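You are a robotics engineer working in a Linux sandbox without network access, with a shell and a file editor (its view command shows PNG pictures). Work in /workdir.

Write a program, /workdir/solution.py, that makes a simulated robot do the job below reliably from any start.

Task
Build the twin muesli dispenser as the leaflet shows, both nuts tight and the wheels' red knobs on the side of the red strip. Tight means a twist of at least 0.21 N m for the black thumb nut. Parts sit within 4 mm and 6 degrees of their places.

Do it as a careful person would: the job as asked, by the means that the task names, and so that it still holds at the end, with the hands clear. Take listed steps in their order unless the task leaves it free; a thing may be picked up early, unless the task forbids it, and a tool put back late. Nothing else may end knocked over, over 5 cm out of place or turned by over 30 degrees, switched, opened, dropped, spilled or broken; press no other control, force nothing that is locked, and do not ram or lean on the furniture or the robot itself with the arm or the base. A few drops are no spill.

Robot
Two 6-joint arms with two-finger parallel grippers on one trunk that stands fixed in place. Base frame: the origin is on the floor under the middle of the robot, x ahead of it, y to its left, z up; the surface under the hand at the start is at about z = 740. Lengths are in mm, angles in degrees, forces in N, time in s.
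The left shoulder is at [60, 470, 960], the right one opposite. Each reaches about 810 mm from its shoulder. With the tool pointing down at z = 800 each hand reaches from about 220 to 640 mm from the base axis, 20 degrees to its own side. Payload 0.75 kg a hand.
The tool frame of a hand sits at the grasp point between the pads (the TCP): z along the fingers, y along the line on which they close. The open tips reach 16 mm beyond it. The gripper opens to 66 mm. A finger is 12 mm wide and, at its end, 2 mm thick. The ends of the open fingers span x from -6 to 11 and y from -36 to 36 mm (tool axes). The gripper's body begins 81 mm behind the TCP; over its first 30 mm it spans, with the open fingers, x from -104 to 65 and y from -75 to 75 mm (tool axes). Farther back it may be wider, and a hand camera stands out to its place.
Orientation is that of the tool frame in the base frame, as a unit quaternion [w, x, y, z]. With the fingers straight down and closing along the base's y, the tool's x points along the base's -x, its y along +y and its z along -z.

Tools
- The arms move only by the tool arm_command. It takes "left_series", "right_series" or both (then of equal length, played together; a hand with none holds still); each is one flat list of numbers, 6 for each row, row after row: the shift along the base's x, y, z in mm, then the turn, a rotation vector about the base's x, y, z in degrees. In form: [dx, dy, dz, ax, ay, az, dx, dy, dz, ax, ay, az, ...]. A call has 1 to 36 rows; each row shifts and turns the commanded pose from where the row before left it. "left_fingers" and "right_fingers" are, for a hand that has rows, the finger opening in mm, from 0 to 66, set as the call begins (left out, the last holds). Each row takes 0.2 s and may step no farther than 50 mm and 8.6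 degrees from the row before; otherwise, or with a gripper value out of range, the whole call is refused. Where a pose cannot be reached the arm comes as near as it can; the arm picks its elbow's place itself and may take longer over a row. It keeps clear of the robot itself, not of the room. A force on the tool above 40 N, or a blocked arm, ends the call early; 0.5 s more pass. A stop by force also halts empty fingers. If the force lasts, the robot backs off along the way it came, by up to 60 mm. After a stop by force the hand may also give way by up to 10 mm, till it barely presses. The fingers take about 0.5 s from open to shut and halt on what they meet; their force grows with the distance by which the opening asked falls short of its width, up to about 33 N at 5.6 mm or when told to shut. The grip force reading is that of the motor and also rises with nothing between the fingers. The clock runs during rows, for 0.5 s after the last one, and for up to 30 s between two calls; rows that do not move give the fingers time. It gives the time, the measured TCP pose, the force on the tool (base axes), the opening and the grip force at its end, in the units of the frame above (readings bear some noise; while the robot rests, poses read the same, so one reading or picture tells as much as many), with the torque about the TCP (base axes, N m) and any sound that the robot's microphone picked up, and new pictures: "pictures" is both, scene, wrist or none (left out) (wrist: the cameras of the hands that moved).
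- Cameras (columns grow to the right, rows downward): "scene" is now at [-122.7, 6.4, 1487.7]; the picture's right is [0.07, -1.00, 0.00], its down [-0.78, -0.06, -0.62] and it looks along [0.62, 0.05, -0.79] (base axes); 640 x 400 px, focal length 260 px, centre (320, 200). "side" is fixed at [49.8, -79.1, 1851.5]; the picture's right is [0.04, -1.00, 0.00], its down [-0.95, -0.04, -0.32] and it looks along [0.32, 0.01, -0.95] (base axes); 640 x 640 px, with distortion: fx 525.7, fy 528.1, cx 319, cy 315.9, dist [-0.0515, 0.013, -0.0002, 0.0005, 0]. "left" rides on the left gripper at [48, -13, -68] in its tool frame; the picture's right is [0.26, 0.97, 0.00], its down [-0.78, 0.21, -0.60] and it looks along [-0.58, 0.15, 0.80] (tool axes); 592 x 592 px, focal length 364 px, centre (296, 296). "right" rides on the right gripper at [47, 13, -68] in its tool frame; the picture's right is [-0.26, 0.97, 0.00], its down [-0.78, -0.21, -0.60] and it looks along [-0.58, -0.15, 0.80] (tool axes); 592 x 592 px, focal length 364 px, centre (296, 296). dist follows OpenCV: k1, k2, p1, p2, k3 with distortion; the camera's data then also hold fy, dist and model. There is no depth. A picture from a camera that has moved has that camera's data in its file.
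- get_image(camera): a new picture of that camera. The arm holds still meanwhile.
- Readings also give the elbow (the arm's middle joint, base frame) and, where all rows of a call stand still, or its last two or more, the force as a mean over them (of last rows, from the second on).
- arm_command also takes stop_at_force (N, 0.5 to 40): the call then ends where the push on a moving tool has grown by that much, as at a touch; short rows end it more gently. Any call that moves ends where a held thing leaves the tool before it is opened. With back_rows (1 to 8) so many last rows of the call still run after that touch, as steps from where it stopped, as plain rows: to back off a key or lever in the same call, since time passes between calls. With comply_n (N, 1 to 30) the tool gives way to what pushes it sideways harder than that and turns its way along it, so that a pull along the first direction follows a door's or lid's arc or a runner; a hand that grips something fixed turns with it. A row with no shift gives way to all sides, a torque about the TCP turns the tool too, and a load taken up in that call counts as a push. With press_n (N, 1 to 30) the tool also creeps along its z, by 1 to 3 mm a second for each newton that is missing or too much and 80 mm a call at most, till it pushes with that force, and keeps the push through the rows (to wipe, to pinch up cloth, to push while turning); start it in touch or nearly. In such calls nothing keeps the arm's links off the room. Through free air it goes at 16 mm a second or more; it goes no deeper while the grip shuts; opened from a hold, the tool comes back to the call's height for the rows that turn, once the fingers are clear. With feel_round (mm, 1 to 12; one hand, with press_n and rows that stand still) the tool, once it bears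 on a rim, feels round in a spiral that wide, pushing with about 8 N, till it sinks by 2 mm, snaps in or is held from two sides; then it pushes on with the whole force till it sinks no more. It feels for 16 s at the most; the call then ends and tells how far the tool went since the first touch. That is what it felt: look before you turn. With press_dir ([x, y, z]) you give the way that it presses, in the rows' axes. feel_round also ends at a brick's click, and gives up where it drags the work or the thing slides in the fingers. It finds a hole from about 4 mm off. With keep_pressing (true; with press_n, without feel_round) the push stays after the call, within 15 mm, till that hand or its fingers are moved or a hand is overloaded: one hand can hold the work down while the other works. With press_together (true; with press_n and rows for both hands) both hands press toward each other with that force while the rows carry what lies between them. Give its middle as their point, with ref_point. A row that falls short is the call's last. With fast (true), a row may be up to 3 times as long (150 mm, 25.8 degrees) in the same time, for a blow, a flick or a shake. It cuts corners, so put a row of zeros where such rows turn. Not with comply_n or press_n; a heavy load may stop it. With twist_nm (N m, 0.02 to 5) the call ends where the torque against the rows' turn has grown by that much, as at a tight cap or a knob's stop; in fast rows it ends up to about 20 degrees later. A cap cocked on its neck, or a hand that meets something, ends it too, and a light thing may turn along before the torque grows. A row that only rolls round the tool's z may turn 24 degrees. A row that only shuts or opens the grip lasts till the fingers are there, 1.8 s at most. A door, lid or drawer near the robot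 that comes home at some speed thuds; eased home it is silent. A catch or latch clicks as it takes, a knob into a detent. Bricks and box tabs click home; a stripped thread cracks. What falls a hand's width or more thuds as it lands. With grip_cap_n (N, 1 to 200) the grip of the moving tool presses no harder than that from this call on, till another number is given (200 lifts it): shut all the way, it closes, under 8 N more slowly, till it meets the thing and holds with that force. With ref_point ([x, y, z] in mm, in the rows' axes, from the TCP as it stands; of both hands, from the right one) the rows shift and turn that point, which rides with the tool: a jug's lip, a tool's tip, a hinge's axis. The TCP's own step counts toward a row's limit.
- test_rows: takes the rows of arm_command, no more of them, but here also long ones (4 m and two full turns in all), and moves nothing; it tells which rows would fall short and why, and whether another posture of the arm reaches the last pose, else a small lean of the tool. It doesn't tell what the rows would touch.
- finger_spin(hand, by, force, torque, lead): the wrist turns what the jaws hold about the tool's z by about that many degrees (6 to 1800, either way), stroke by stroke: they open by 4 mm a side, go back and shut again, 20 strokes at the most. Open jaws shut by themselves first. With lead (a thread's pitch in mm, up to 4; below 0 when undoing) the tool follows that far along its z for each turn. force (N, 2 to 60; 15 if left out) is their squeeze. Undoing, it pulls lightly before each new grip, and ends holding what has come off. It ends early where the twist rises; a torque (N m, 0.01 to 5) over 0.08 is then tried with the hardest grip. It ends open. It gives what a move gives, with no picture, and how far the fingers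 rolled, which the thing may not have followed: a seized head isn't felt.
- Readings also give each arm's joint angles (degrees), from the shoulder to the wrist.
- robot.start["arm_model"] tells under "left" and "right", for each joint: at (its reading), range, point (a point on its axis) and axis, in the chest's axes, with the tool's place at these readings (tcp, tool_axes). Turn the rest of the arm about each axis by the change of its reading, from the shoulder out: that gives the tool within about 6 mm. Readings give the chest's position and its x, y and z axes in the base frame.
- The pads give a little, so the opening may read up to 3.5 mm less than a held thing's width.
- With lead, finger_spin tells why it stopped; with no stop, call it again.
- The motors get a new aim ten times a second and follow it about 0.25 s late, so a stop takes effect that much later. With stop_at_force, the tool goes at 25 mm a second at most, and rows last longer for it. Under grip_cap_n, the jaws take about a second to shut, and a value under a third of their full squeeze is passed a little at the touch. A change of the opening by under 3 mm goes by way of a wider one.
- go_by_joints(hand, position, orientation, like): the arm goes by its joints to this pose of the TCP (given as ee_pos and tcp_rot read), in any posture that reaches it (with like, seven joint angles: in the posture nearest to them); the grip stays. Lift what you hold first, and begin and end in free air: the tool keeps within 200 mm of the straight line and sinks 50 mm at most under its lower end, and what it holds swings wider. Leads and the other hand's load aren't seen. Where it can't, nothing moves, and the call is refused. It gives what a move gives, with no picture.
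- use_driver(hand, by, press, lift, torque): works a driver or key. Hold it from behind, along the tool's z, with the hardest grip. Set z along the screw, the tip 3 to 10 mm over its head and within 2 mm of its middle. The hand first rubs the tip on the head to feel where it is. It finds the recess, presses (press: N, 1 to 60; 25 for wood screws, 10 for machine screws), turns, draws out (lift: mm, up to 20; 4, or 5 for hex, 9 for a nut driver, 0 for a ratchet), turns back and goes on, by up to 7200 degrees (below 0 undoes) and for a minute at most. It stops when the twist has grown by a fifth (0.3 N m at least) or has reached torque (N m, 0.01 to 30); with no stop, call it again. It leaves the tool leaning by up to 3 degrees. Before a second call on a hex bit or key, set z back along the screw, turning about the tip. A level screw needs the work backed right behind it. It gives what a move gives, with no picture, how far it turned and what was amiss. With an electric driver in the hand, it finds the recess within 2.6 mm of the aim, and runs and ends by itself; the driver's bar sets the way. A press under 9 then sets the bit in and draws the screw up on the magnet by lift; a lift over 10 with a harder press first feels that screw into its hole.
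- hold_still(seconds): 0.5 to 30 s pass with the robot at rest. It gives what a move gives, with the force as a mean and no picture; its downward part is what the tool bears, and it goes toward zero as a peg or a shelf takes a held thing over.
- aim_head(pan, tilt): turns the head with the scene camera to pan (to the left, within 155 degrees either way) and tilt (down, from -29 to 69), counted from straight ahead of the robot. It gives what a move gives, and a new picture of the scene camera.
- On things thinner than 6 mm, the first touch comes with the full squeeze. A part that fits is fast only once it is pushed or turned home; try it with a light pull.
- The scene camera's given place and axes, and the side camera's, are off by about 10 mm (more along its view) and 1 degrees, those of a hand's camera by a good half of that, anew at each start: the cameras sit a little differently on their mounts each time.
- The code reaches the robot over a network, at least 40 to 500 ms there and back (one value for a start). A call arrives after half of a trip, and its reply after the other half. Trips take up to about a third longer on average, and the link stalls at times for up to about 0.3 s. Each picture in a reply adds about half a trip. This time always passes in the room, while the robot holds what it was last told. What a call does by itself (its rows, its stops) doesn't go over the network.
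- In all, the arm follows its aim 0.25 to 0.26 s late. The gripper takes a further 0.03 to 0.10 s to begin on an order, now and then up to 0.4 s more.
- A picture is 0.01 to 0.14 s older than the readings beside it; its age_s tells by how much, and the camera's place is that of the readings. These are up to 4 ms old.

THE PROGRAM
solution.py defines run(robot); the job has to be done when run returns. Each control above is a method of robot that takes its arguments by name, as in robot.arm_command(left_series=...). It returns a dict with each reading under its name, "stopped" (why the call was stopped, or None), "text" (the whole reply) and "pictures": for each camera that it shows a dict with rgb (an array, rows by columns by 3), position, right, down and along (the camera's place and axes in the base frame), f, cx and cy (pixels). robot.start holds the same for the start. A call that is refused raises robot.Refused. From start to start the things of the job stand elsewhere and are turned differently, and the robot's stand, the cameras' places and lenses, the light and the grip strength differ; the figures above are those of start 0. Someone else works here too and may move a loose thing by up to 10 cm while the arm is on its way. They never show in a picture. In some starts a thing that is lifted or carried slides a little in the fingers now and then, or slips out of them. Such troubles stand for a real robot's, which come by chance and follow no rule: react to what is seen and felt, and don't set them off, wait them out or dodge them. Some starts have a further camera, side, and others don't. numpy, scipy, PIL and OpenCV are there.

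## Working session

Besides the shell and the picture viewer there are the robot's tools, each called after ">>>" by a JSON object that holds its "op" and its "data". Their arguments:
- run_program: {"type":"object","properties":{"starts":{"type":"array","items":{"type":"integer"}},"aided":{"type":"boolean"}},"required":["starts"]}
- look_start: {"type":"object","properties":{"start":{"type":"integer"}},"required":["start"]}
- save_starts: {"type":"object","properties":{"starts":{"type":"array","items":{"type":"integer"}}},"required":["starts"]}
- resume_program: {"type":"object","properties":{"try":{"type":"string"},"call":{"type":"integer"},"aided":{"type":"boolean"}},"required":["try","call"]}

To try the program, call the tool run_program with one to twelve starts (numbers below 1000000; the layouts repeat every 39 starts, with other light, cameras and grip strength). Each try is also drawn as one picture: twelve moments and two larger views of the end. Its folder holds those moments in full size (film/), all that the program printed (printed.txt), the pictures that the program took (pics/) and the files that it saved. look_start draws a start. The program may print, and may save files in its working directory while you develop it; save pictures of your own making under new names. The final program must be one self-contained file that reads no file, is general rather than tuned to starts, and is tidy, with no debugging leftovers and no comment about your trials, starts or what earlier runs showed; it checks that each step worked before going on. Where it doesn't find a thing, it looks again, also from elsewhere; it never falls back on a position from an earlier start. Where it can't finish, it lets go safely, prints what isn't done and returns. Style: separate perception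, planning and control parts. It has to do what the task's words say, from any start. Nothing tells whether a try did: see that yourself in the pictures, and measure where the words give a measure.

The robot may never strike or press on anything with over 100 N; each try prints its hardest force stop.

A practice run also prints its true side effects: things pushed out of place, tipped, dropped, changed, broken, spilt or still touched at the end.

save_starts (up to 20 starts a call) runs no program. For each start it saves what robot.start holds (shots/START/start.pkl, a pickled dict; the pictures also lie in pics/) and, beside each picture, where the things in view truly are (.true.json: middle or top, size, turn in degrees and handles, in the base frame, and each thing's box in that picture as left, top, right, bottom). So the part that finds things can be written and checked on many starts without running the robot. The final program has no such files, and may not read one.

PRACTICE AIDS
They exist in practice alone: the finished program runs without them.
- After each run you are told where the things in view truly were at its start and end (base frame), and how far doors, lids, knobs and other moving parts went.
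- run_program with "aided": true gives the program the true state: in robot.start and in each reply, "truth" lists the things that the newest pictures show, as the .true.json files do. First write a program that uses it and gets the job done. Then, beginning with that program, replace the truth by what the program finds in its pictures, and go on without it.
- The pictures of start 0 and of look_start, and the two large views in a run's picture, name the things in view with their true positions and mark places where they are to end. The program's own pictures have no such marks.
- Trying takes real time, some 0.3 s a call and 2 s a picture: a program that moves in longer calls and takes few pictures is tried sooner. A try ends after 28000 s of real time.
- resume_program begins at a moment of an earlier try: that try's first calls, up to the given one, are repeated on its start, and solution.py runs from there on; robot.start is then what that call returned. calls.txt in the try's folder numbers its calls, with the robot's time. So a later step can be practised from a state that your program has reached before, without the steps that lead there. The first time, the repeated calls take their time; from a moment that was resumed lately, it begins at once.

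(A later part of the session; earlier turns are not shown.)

View /workdir/tmp/a.png

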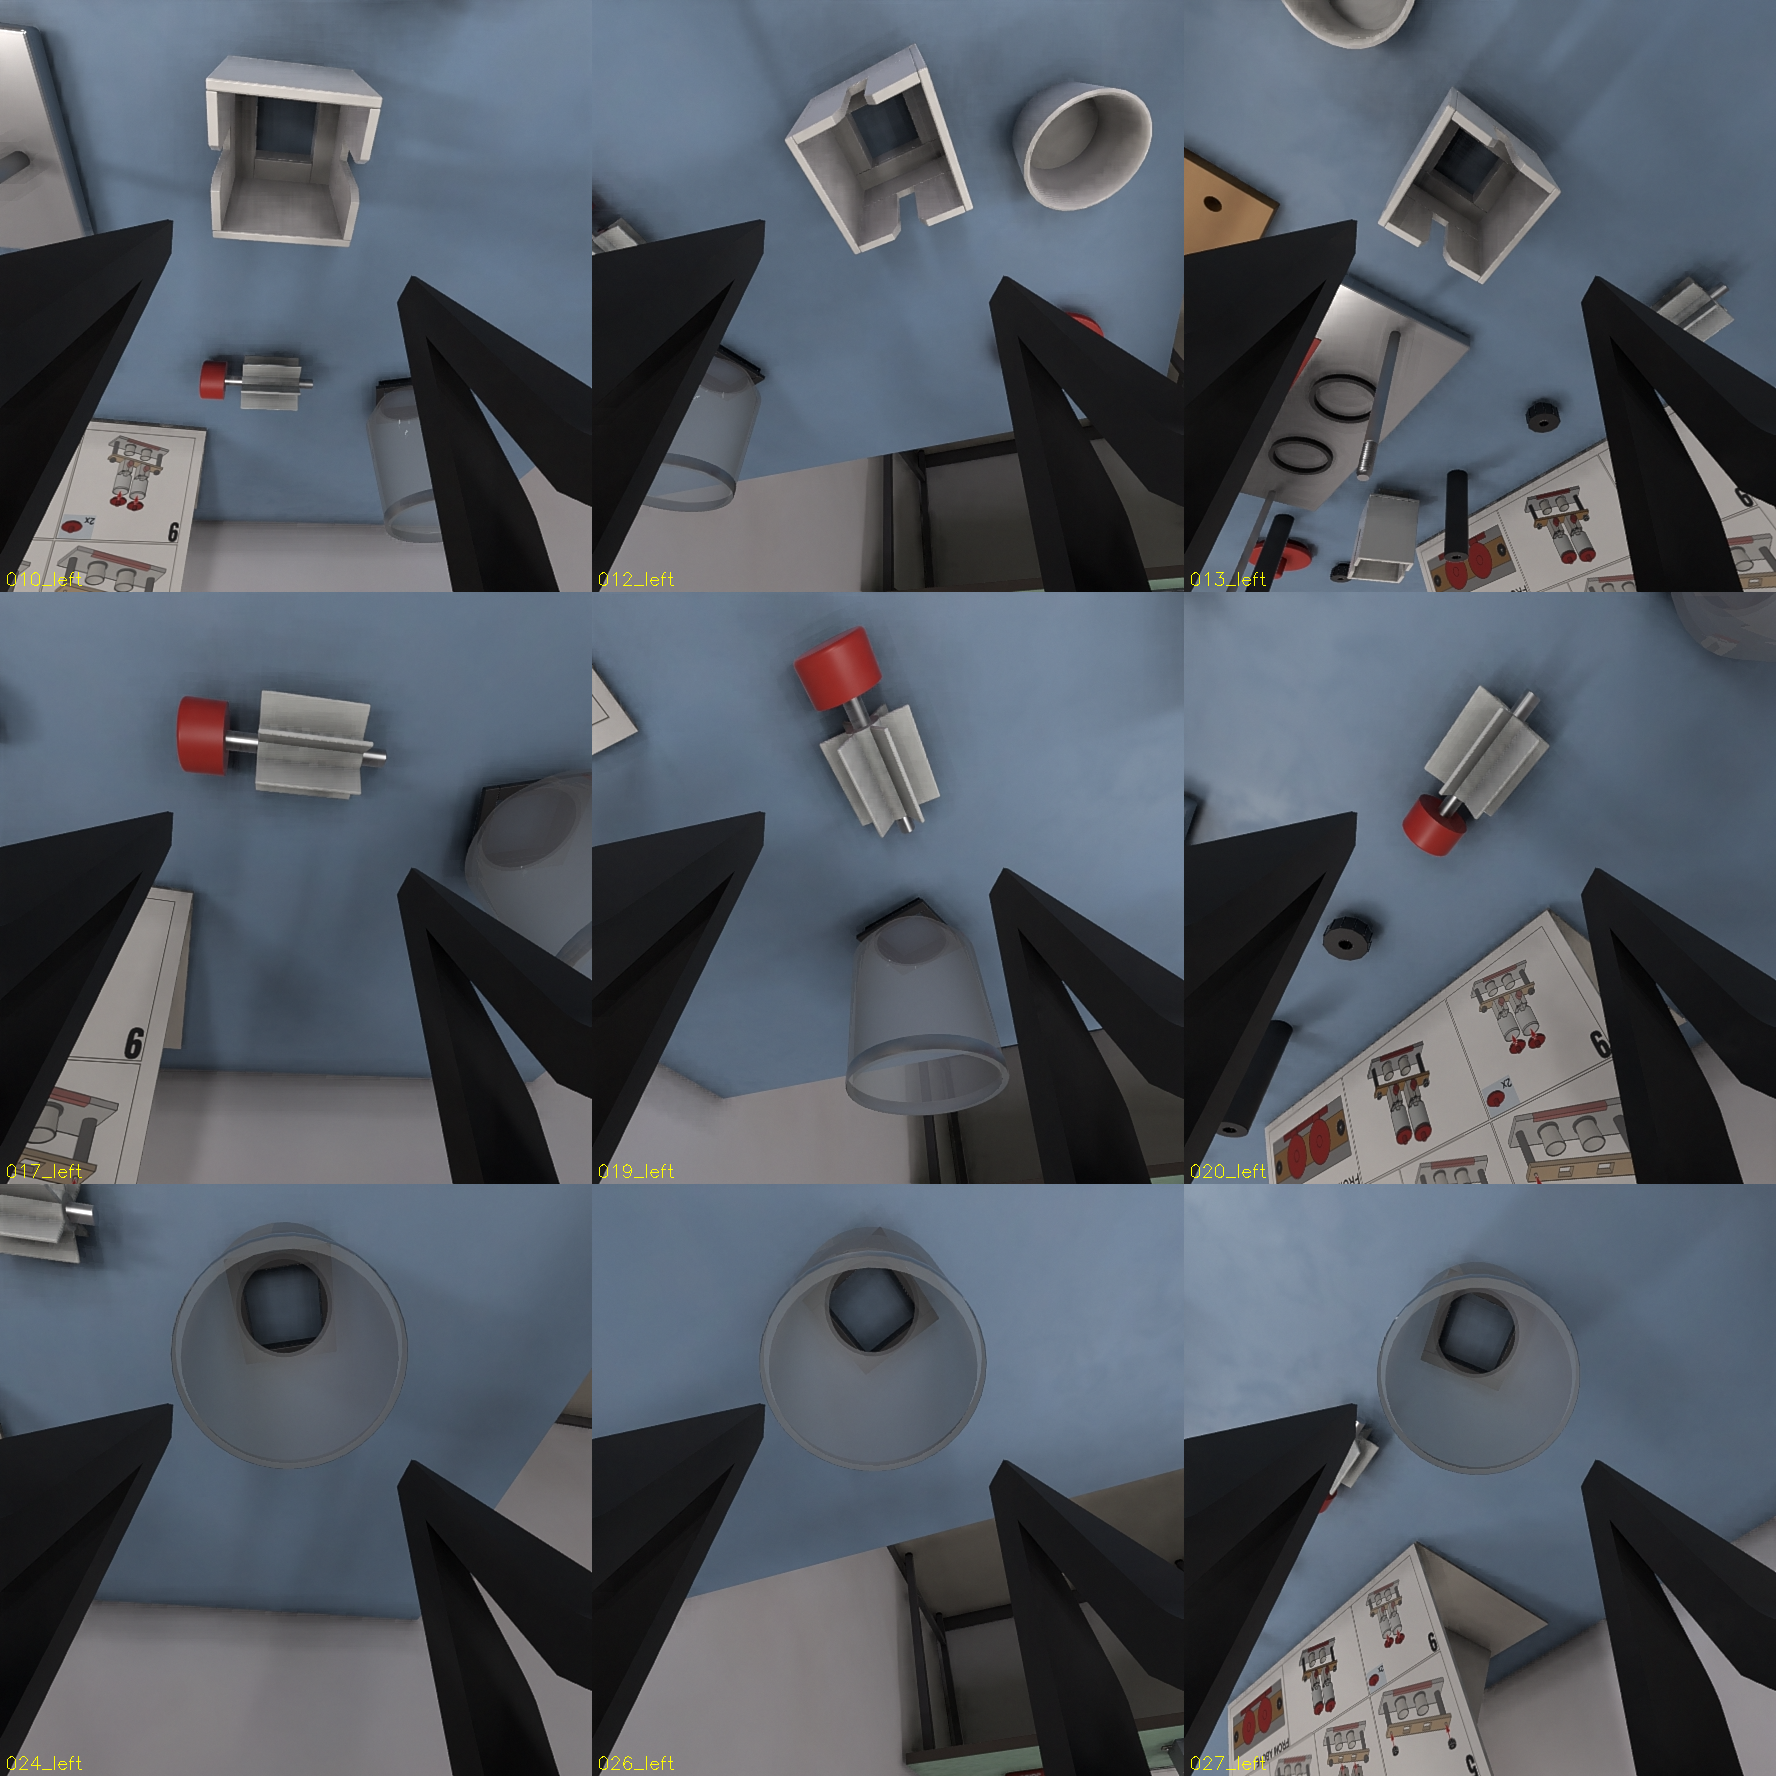

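View /workdir/tmp/b.png

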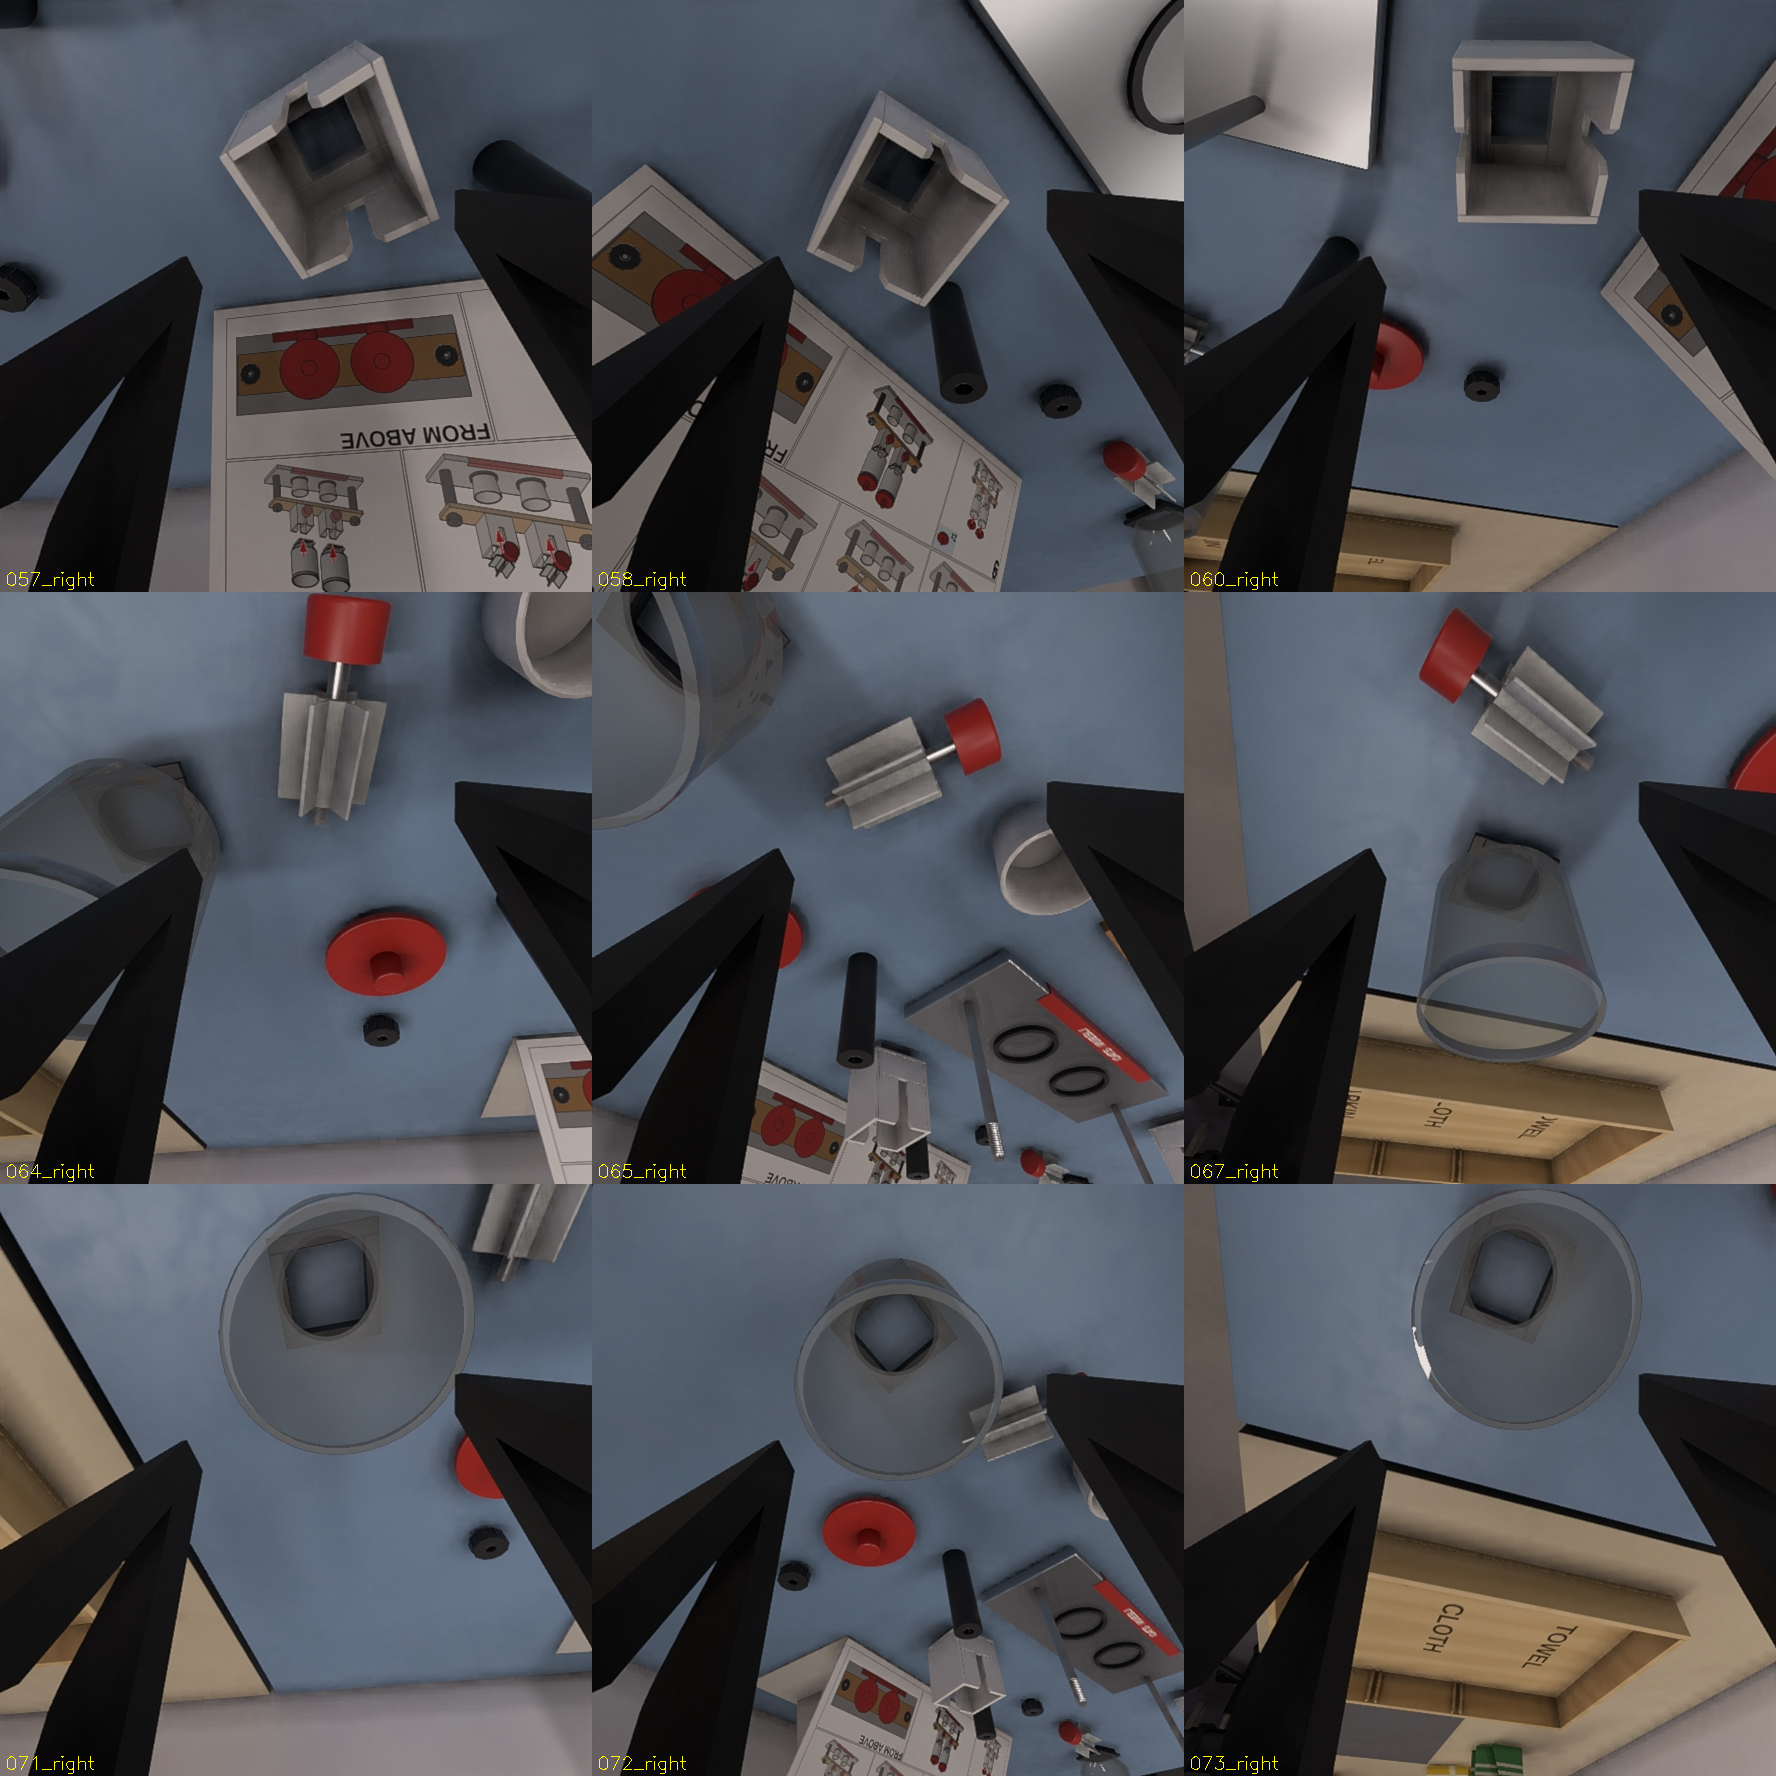

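```bash
cd /workdir; cat > tmp/fk.py <<'E'
import pickle,numpy as np
from scipy.spatial.transform import Rotation as Rot
np.set_printoptions(linewidth=200,suppress=True,precision=2)
def R(ax,a): return Rot.from_euler(ax,a,degrees=True).as_matrix()
def fk(q,side):
    s=1 if side=='right' else -1
    p=np.array([60,-470*s,960.]); M=R('z',s*q[0])@R('y',q[1])
    e=p+M@[60,0,300]; M=M@R('y',q[3]); w=e+M@[0,0,300]
    M=M@R('z',s*q[4])@R('y',q[5])@R('z',s*q[6])
    return w+M@[0,0,199.7],M,e
L=pickle.load(open('runs/004_start0/log.pkl','rb'))
for tag,side,r in L[::3]:
    if not side: continue
    p,M,e=fk(r[side+'_joint angles'],side)
    q=r[side+'_tcp_rot'];Rr=Rot.from_quat([*q[1:],q[0]]).as_matrix()
    print(side,M.T@(r[side+'_ee_pos']-p),Rot.from_matrix(M.T@Rr).as_rotvec(degrees=True),r[side+'_elbow']-e, end=' ')
    if side in r['pictures']:
        c=r['pictures'][side]; print(Rr.T@(c['position']-r[side+'_ee_pos']),Rr.T@c['right'],Rr.T@c['along'],end='')
    print()
print(L[8][2]['truth'][0], L[8][2]['pictures'].keys())
for s in range(0,29,4):
    d=pickle.load(open(f'shots/{s}/start.pkl','rb'))
    for side in('left','right'):
        q=d[side+'_tcp_rot'];Rr=Rot.from_quat([*q[1:],q[0]]).as_matrix();c=d['pictures'][side]
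        print(s,side,Rr.T@(c['position']-d[side+'_ee_pos']),100*Rr.T@c['right'],100*Rr.T@c['along'],c['f'],c['cx'])
E
python3 tmp/fk.py
```

```text
right [ 0.54 -0.07 -0.07] [-0.03 -0.09  0.11] [ 1.51  0.8  -1.13] 
right [-0.02 -0.27 -0.1 ] [-0.04 -0.08  0.11] [-2.63  5.08 -0.52] 
left [-0.5   0.46  0.13] [-0.02 -0.09 -0.03] [ 0.41  0.05 -0.92] [ 47.45 -12.26 -67.77] [ 0.26  0.97 -0.  ] [-0.58  0.15  0.8 ]
left [ 0.69 -0.36 -0.48] [ 0.01  0.02 -0.08] [-1.3  -1.97 -1.78] 
left [ 0.25  0.03 -0.47] [ 0.05 -0.04 -0.01] [-0.17 -2.67  1.53] [ 47.58 -12.88 -67.41] [ 0.26  0.97 -0.  ] [-0.58  0.15  0.8 ]
left [ 0.41  0.24 -0.62] [-0.01 -0.03  0.01] [-0.06  0.91 -2.98] [ 47.78 -12.3  -67.16] [0.26 0.97 0.  ] [-0.58  0.15  0.8 ]
left [ 0.12  0.16 -0.58] [ 0.03 -0.07  0.02] [ 2.11 -0.44  0.85] 
left [0.59 0.42 0.61] [-0.05  0.04 -0.04] [ 1.44 -1.45 -0.73] 
left [ 0.48 -0.04  0.37] [ 0.    0.01 -0.04] [1.09 0.87 0.2 ] 
left [ 0.32 -0.15  0.12] [-0.09 -0.04 -0.01] [ 1.48  0.64 -2.09] 
left [ 0.26  0.03 -1.02] [-0.02 -0.15 -0.04] [-2.45  1.86 -0.96] 
left [ 0.24  0.07 -0.59] [ 0.03 -0.05  0.  ] [-1.53  0.42  2.14] [ 47.95 -12.69 -67.5 ] [ 0.26  0.97 -0.  ] [-0.58  0.15  0.8 ]
left [ 0.09  0.3  -0.5 ] [ 0.03 -0.03 -0.01] [ 1.74  1.4  -0.56] [ 48.16 -12.74 -67.08] [0.26 0.97 0.  ] [-0.58  0.15  0.8 ]
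right [ 0.13 -0.4   0.3 ] [0.12 0.03 0.11] [-0.48 -1.32 -1.2 ] [ 48.2   12.29 -68.27] [-0.26  0.97 -0.  ] [-0.58 -0.15  0.8 ]
right [-0.29 -0.59 -0.49] [ 0.02 -0.14  0.08] [ 0.07 -1.28  1.31] 
right [0.39 0.23 0.11] [-0.08  0.01  0.04] [-2.98 -1.07 -2.27] [ 47.84  13.29 -68.54] [-0.26  0.97  0.  ] [-0.58 -0.15  0.8 ]
right [ 0.48 -0.12  0.1 ] [-0.06  0.    0.08] [ 2.27 -2.89  1.31] 
right [ 0.08 -0.47  0.22] [ 0.   -0.03  0.13] [1.3  0.55 2.08] [ 47.91  11.97 -68.52] [-0.25  0.97  0.  ] [-0.58 -0.15  0.8 ]
right [ 0.48 -0.61  0.04] [-0.05  0.03  0.15] [0.97 2.27 0.14] [ 48.08  12.48 -68.44] [-0.25  0.97  0.  ] [-0.58 -0.15  0.8 ]
right [ 0.51 -0.62  0.54] [-0.01 -0.07  0.09] [-1.7  -0.73 -2.65] [ 47.83  12.83 -68.86] [-0.26  0.97  0.  ] [-0.57 -0.15  0.8 ]
right [ 0.18  0.17 -0.6 ] [ 0.02 -0.05 -0.05] [ 2.83  0.64 -1.46] [ 48.1   12.53 -68.47] [-0.26  0.97  0.  ] [-0.58 -0.15  0.8 ]
right [ 0.05 -0.27 -0.62] [-0.09 -0.08  0.1 ] [ 0.75 -3.01  0.49] [ 48.19  12.67 -68.64] [-0.26  0.97  0.  ] [-0.58 -0.15  0.8 ]
{'name': 'dispenser base', 'centre': [411.0, -42.0, 801.0], 'size': [310.0, 111.0, 122.0], 'yaw': -87.0, 'tilt': 0, 'foot_top_z': [740.0, 862.0]} dict_keys(['left'])
0 left [ 47.79 -12.74 -67.6 ] [25.63 96.66 -0.03] [-57.47  15.28  80.4 ] 363.7 296.0
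0 right [ 48.2   12.52 -68.68] [-25.59  96.67   0.04] [-57.51 -15.25  80.37] 363.7 296.0
4 left [ 47.56 -13.01 -67.34] [25.78 96.62 -0.08] [-57.53  15.42  80.33] 363.7 296.0
4 right [ 47.5   11.8  -68.94] [-25.56  96.68   0.14] [-57.55 -15.33  80.33] 363.7 296.0
8 left [ 47.73 -12.57 -67.78] [25.44 96.71 -0.17] [-57.59  15.29  80.31] 363.7 296.0
8 right [ 48.08  12.2  -68.65] [-25.9   96.59  -0.04] [-57.64 -15.41  80.25] 363.7 296.0
12 left [ 47.69 -12.24 -67.6 ] [25.76 96.63  0.05] [-57.82  15.37  80.13] 363.7 296.0
12 right [ 48.11  13.   -68.85] [-25.57  96.67   0.04] [-57.69 -15.3   80.24] 363.7 296.0
16 left [ 47.76 -12.81 -67.33] [25.43 96.72  0.08] [-57.78  15.11  80.2 ] 363.7 296.0
16 right [ 48.33  12.45 -68.93] [-25.66  96.66   0.09] [-57.71 -15.4   80.21] 363.7 296.0
20 left [ 47.09 -12.88 -67.38] [25.75 96.63 -0.14] [-57.51  15.43  80.34] 363.7 296.0
20 right [ 47.14  12.4  -68.76] [-25.47  96.71   0.04] [-57.68 -15.23  80.25] 363.7 296.0
24 left [ 47.09 -12.62 -67.05] [25.76 96.62  0.01] [-57.75  15.39  80.18] 363.7 296.0
24 right [ 46.68  12.89 -69.18] [-25.39  96.72  -0.03] [-57.88 -15.18  80.13] 363.7 296.0
28 left [ 47.15 -12.18 -67.37] [25.62 96.66  0.07] [-57.63  15.21  80.28] 363.7 296.0
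28 right [ 47.2   13.26 -68.89] [-25.49  96.7    0.15] [-57.71 -15.34  80.21] 363.7 296.0
```

```bash
cd /workdir; mkdir -p ex; cat > ex/base.py <<'E'
import numpy as np, pickle
from scipy.spatial.transform import Rotation as Rot
np.set_printoptions(linewidth=200,suppress=True,precision=2)
LOG=[]
def quat2R(q): return Rot.from_quat([q[1],q[2],q[3],q[0]]).as_matrix()
def Rx(a): return Rot.from_euler('x',a,degrees=True).as_matrix()
def Rz(a): return Rot.from_euler('z',a,degrees=True).as_matrix()
def Ry(a): return Rot.from_euler('y',a,degrees=True).as_matrix()
DOWN=np.diag([-1.,1,-1])
UP=np.hypot(60,300); OFF=np.degrees(np.arctan2(60,300)); TL=199.7
def fk(q,s):
    p=np.array([60,-470*s,960.]); M=Rz(s*q[0])@Ry(q[1])
    e=p+M@[60,0,300]; M=M@Ry(q[2]); w=e+M@[0,0,300]
    M=M@Rz(s*q[3])@Ry(q[4])@Rz(s*q[5])
    return w+M@[0,0,TL],M
def ik(p,R,s):
    w=p-R[:,2]*TL-[60,-470*s,960]
    az=np.degrees(np.arctan2(w[1],w[0])); r=np.hypot(w[0],w[1]); d=np.hypot(r,w[2])
    c=(d*d-UP**2-300**2)/(2*UP*300)
    if c>0.995: return None
    b=np.arccos(c); a=np.arctan2(r,w[2])-np.arctan2(300*np.sin(b),UP+300*np.cos(b))
    q2=np.degrees(a)-OFF; q3=np.degrees(b)+OFF
    M=(Rz(az)@Ry(q2+q3)).T@R
    q5=np.degrees(np.arccos(M[2,2])); q4=np.degrees(np.arctan2(M[1,2],M[0,2])); q6=np.degrees(np.arctan2(M[2,1],-M[2,0]))
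    q=np.array([s*az,q2,q3,s*q4,q5,s*q6])
    if q2>69 or abs(q4)>100 or q5>124 or abs(q6)>173: return None
    return q
class Arm:
    def __init__(s,robot,side):
        s.robot=robot;s.side=side;s.s=1 if side=='right' else -1;s.upd(robot.start);s.cp=s.p.copy();s.cR=s.R.copy()
    def upd(s,r):
        s.p=np.array(r[s.side+'_ee_pos']);s.R=quat2R(r[s.side+'_tcp_rot']);s.r=r;s.q=np.delete(r[s.side+'_joint angles'],2)
    def az(s,p): return np.degrees(np.arctan2(p[1]+470*s.s,p[0]-60))
    def go(s,p,R,pic='none',tag='',joint=False,step=35,rest=1,fingers=None,**kw):
        p=np.array(p,float)
        q1=ik(p,R,s.s)
        if q1 is None: print('UNREACHABLE',tag,p); return
        d=p-s.cp; w=Rot.from_matrix(R@s.cR.T).as_rotvec(degrees=True)
        n=int(max(1,np.ceil(np.linalg.norm(d)/step),np.ceil(np.linalg.norm(w)/7)))
        if joint:
            q0=ik(s.cp,s.cR,s.s)
            while True:
                P=[fk(q0+(q1-q0)*k/n,s.s) for k in range(n+1)]
                rows=[np.r_[b[0]-a[0],Rot.from_matrix(b[1]@a[1].T).as_rotvec(degrees=True)] for a,b in zip(P,P[1:])]
                if max(np.linalg.norm(r[:3]) for r in rows)<45 and max(np.linalg.norm(r[3:]) for r in rows)<8.3: break
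                n+=1
            rows=[r.tolist() for r in rows]
        else: rows=np.tile(np.r_[d,w]/n,(n,1)).tolist()
        rows+=[[0]*6]*rest
        if fingers is not None: kw[s.side+'_fingers']=fingers
        while rows:
            r=s.robot.arm_command(**{s.side+'_series':sum(rows[:36],[])},pictures=pic if len(rows)<=36 else 'none',**kw); rows=rows[36:]
        s.cp=p;s.cR=R;s.upd(r)
        print(tag,s.side,'t',r['time'],'cmd',np.round(p,1),'err',np.round(s.p-p,1),np.round(Rot.from_matrix(s.R@R.T).as_rotvec(degrees=True),1),'F',r[s.side+'_wrist_force'],r['stopped'],'dq',s.q-q1,'open',r[s.side+'_opening'],r[s.side+'_finger_force'])
        r['qc']=q1
        LOG.append((tag,s.side,r))
        return r
def things(r):
    T={}
    for t in r['truth']: T.setdefault(t['name'],[]).append(t)
    return T
E
cat > ex/e2.py <<'E'
def run(robot):
    L=Arm(robot,'left');R=Arm(robot,'right')
    R.go([300,-450,1050],DOWN,tag='park',joint=True)
    L.go([300,450,1050],DOWN,tag='park',joint=True)
    T=things(robot.start)
    # leaflet
    for z,y in [(1060,20),(1060,-120),(990,-120),(990,20)]:
        p=np.array([600,y,z]); 
        R.go(p,Rz(25)@Ry(-45)@DOWN,pic='wrist',tag='leaflet',joint=True)
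    R.go([400,-300,1000],DOWN,joint=True)
    def sideview(arm,c,tilt,dist,h,daz=0,tag=''):
        az=arm.az(c)+daz; u=Rz(az)@[1,0,0]
        p=np.r_[c[:2],0]-u*dist+[0,0,h]; M=Rz(az)@Ry(-tilt)@DOWN
        if arm.go(np.r_[p[:2],960],M,joint=True,tag='over') is None: return
        arm.go(p,M,pic='wrist',tag=tag,joint=True)
        arm.go(np.r_[p[:2],960],M,joint=True,tag='over')
    c=lambda n,sg:np.array(max(T[n],key=lambda t:sg*t['centre'][1])['centre'])
    sideview(R,c('wheel chamber',-1),30,80,835,tag='chamber')
    sideview(R,c('black thumb nut',-1),25,50,790,daz=-25,tag='nut')
    sideview(R,c('hopper lid',-1),25,80,800,tag='lid')
    R.go([400,-180,900],Rz(60)@Ry(-10)@DOWN,pic='wrist',joint=True,tag='base')
    R.go([411,-90,900],Rz(90)@DOWN,pic='wrist',joint=True,tag='base')
    R.go([400,-60,870],Rz(0)@DOWN,pic='wrist',joint=True,tag='base')
    R.go([400,-60,960],Rz(0)@DOWN,pic='wrist',joint=True,tag='base')
    R.go([270,-120,850],Rz(0)@DOWN,pic='wrist',joint=True,tag='yoke')
    R.go([270,-100,850],Rz(90)@DOWN,pic='wrist',joint=True,tag='yoke')
    R.go([270,-60,800],Rz(30)@DOWN,pic='wrist',joint=True,tag='yoke')
    R.go([270,-60,960],Rz(30)@DOWN,pic='wrist',joint=True,tag='yoke')
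    R.go([300,-450,1050],DOWN,tag='park',joint=True)
    for o in (50,35,20,8,0,66): R.go([300,-450,1050],Ry(-50)@DOWN,tag='fingers',pic='wrist',fingers=o,rest=3)
    R.go([300,-450,1050],DOWN,tag='park',joint=True)
    sideview(L,c('clear hopper',1),30,130,810,tag='hopper')
    sideview(L,c('clear hopper',1),35,100,830,daz=20,tag='hopper')
    sideview(L,c('paddle wheel',1),30,90,800,tag='wheel')
    sideview(L,c('paddle wheel',1),25,100,800,daz=-55,tag='wheel')
    sideview(L,c('black thumb nut',1),30,50,790,tag='nut')
    sideview(L,c('black pillar',1),35,70,830,tag='pillar')
    sideview(L,np.array([404,93,800]),30,60,870,tag='rod')
    sideview(L,c('wheel chamber',1),30,110,830,daz=-30,tag='chamber')
    # push the base
    M=Rz(-40)@DOWN
    L.go([380,140,900],M,fingers=0,joint=True,pic='wrist')
    r=L.go([380,140,775],M,pic='wrist')
    r=L.go([380,140,750],M,stop_at_force=6,pic='wrist',tag='down');print(r['text'])
    r=L.go([380,100,750],M,step=5,pic='both',tag='push');print(r['text']);print(things(r)['dispenser base'])
    r=L.go([380,130,850],M,pic='both',tag='up');print(r['text']);print(things(r)['dispenser base'])
    pickle.dump(LOG,open('log.pkl','wb'))
E
cat ex/base.py ex/e2.py > solution.py
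```

```text
(no output)
```

>>> {"op": "run_program", "data": {"starts": [0], "aided": true}}

```text
start 0: the program ran to its end; ended at 144 s after 59 calls; force stops 1, the hardest at 40 N; side effects: none; picture: runs/005_start0/film.png
truly, at the start (base frame, mm): dispenser base middle [411.0, -42.0, 801.0], turned -87.0 degrees; wooden yoke middle [271.0, -24.0, 745.0], turned -89.0 degrees; portion cup middle [283.0, 258.0, 761.0], turned -58.0 degrees; black pillar middle [576.0, -55.0, 780.0], turned 95.0 degrees; wheel chamber middle [370.0, 222.0, 777.0], turned -176.0 degrees; paddle wheel middle [560.0, 228.0, 758.0], turned 3.0 degrees; clear hopper middle [583.0, 366.0, 794.0], turned 18.0 degrees; hopper lid middle [302.0, 436.0, 756.0], turned -79.0 degrees; portion cup middle [305.0, -274.0, 761.0], turned -65.0 degrees; black pillar middle [461.0, -259.0, 780.0], turned 14.0 degrees; wheel chamber middle [541.0, -140.0, 777.0], turned -73.0 degrees; paddle wheel middle [333.0, -361.0, 758.0], turned -107.0 degrees; clear hopper middle [362.0, -461.0, 794.0], turned -92.0 degrees; hopper lid middle [495.0, -345.0, 756.0], turned -170.0 degrees; black thumb nut middle [568.0, 86.0, 748.0], turned 131.0 degrees; black thumb nut middle [591.0, -353.0, 748.0], turned 163.0 degrees
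truly, at the end (base frame, mm): dispenser base middle [412.0, -42.0, 801.0], turned -87.0 degrees; wooden yoke middle [271.0, -24.0, 745.0], turned -89.0 degrees; portion cup middle [283.0, 258.0, 761.0], turned -58.0 degrees; black pillar middle [576.0, -55.0, 780.0], turned 95.0 degrees; wheel chamber middle [370.0, 222.0, 777.0], turned -176.0 degrees; paddle wheel middle [560.0, 228.0, 758.0], turned 3.0 degrees; clear hopper middle [564.0, 466.0, 788.0], turned 9.0 degrees; hopper lid middle [302.0, 436.0, 756.0], turned -79.0 degrees; portion cup middle [305.0, -274.0, 761.0], turned -65.0 degrees; black pillar middle [461.0, -259.0, 780.0], turned 14.0 degrees; wheel chamber middle [541.0, -140.0, 777.0], turned -73.0 degrees; paddle wheel middle [333.0, -361.0, 758.0], turned -107.0 degrees; clear hopper middle [360.0, -463.0, 794.0], turned -91.0 degrees; hopper lid middle [495.0, -345.0, 756.0], turned -170.0 degrees; black thumb nut middle [568.0, 86.0, 748.0], turned 131.0 degrees; black thumb nut middle [591.0, -353.0, 748.0], turned 163.0 degrees
.3 -0.1] F [-0.4, 0.9, 4.5] stopped in row 6 (left hand): the force on the tool passed its limit at 40 N (the readings are from after the stop); the commanded pose is now the measured one dq [-3.44 -4.26  6.59  0.9  -1.13 -4.14] open 0.0 0.1
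time: 141.5
left_ee_pos: [382.2, 136.8, 758.8]
left_tcp_rot: [-0.012, 0.343, 0.939, -0.001]
left_wrist_force: [-0.4, 0.9, 4.5]
left_ft_torque: [-0.71, -0.63, -0.16]
left_opening: 0.0
left_finger_force: 0.1
left_joint angles: [45.7, 39.9, 0.0, 90.2, 0.9, 51.1, 5.0]
left_elbow: [229.9, 297.9, 1151.1]
right_ee_pos: [299.6, -450.6, 1052.3]
right_tcp_rot: [0.002, 0.0, 1.0, 0.004]
right_wrist_force: [-0.8, -0.1, 0.2]
right_ft_torque: [-0.02, 0.02, -0.01]
right_opening: 66.2
right_finger_force: 0.0
right_joint angles: [4.2, -22.6, 0.0, 114.1, 0.5, 88.3, 4.1]
right_elbow: [-2.1, -472.7, 1258.7]
left joints allow a turn about the tool's z of: [180.0, -170.0]
chest position: [-0.2, 0.1, 960.0]
chest axes: [[1.0, 0.0, 0.0002], [0.0, 1.0, -0.0001], [-0.0002, 0.0001, 1.0]]
head pan, tilt: [4.3, 51.9]
stops so far: 1, the hardest at 40 N
stopped in row 6 (left hand): the force on the tool passed its limit at 40 N (the readings are from after the stop); the commanded pose is now the measured one
[{'name': 'dispenser base', 'centre': [412.0, -42.0, 801.0], 'size': [310.0, 111.0, 122.0], 'yaw': -87.0, 'tilt': 0, 'foot_top_z': [740.0, 862.0]}]
up left t 143.8 cmd [380. 130. 850.] err [-1.  35.5  3.1] [0.6 1.7 0.7] F [3.4, -4.3, -3.7] None dq [-3.44 -3.54  5.46  0.8  -0.22 -3.14] open 0.0 0.1
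time: 143.8
left_ee_pos: [379.0, 165.5, 853.1]
left_tcp_rot: [-0.016, 0.336, 0.942, 0.0]
left_wrist_force: [3.4, -4.3, -3.7]
left_ft_torque: [-0.05, -0.13, 0.01]
left_opening: 0.0
left_finger_force: 0.1
left_joint angles: [43.3, 26.4, 0.0, 93.4, 0.8, 61.9, 3.6]
left_elbow: [198.1, 340.7, 1202.8]
right_ee_pos: [299.7, -450.6, 1052.3]
right_tcp_rot: [0.002, 0.0, 1.0, 0.004]
right_wrist_force: [0.3, -0.8, 0.3]
right_ft_torque: [0.0, 0.02, -0.04]
right_opening: 66.2
right_finger_force: 0.1
right_joint angles: [4.2, -22.6, 0.0, 114.1, 0.5, 88.3, 4.1]
right_elbow: [-2.1, -472.7, 1258.7]
left joints allow a turn about the tool's z of: [170.0, -170.0]
chest position: [0.0, 0.0, 960.0]
chest axes: [[1.0, 0.0, 0.0], [0.0, 1.0, 0.0], [0.0, 0.0, 1.0]]
head pan, tilt: [4.3, 51.9]
stops so far: 1, the hardest at 40 N
[{'name': 'dispenser base', 'centre': [412.0, -42.0, 801.0], 'size': [310.0, 111.0, 122.0], 'yaw': -87.0, 'tilt': 0, 'foot_top_z': [740.0, 862.0]}]
```

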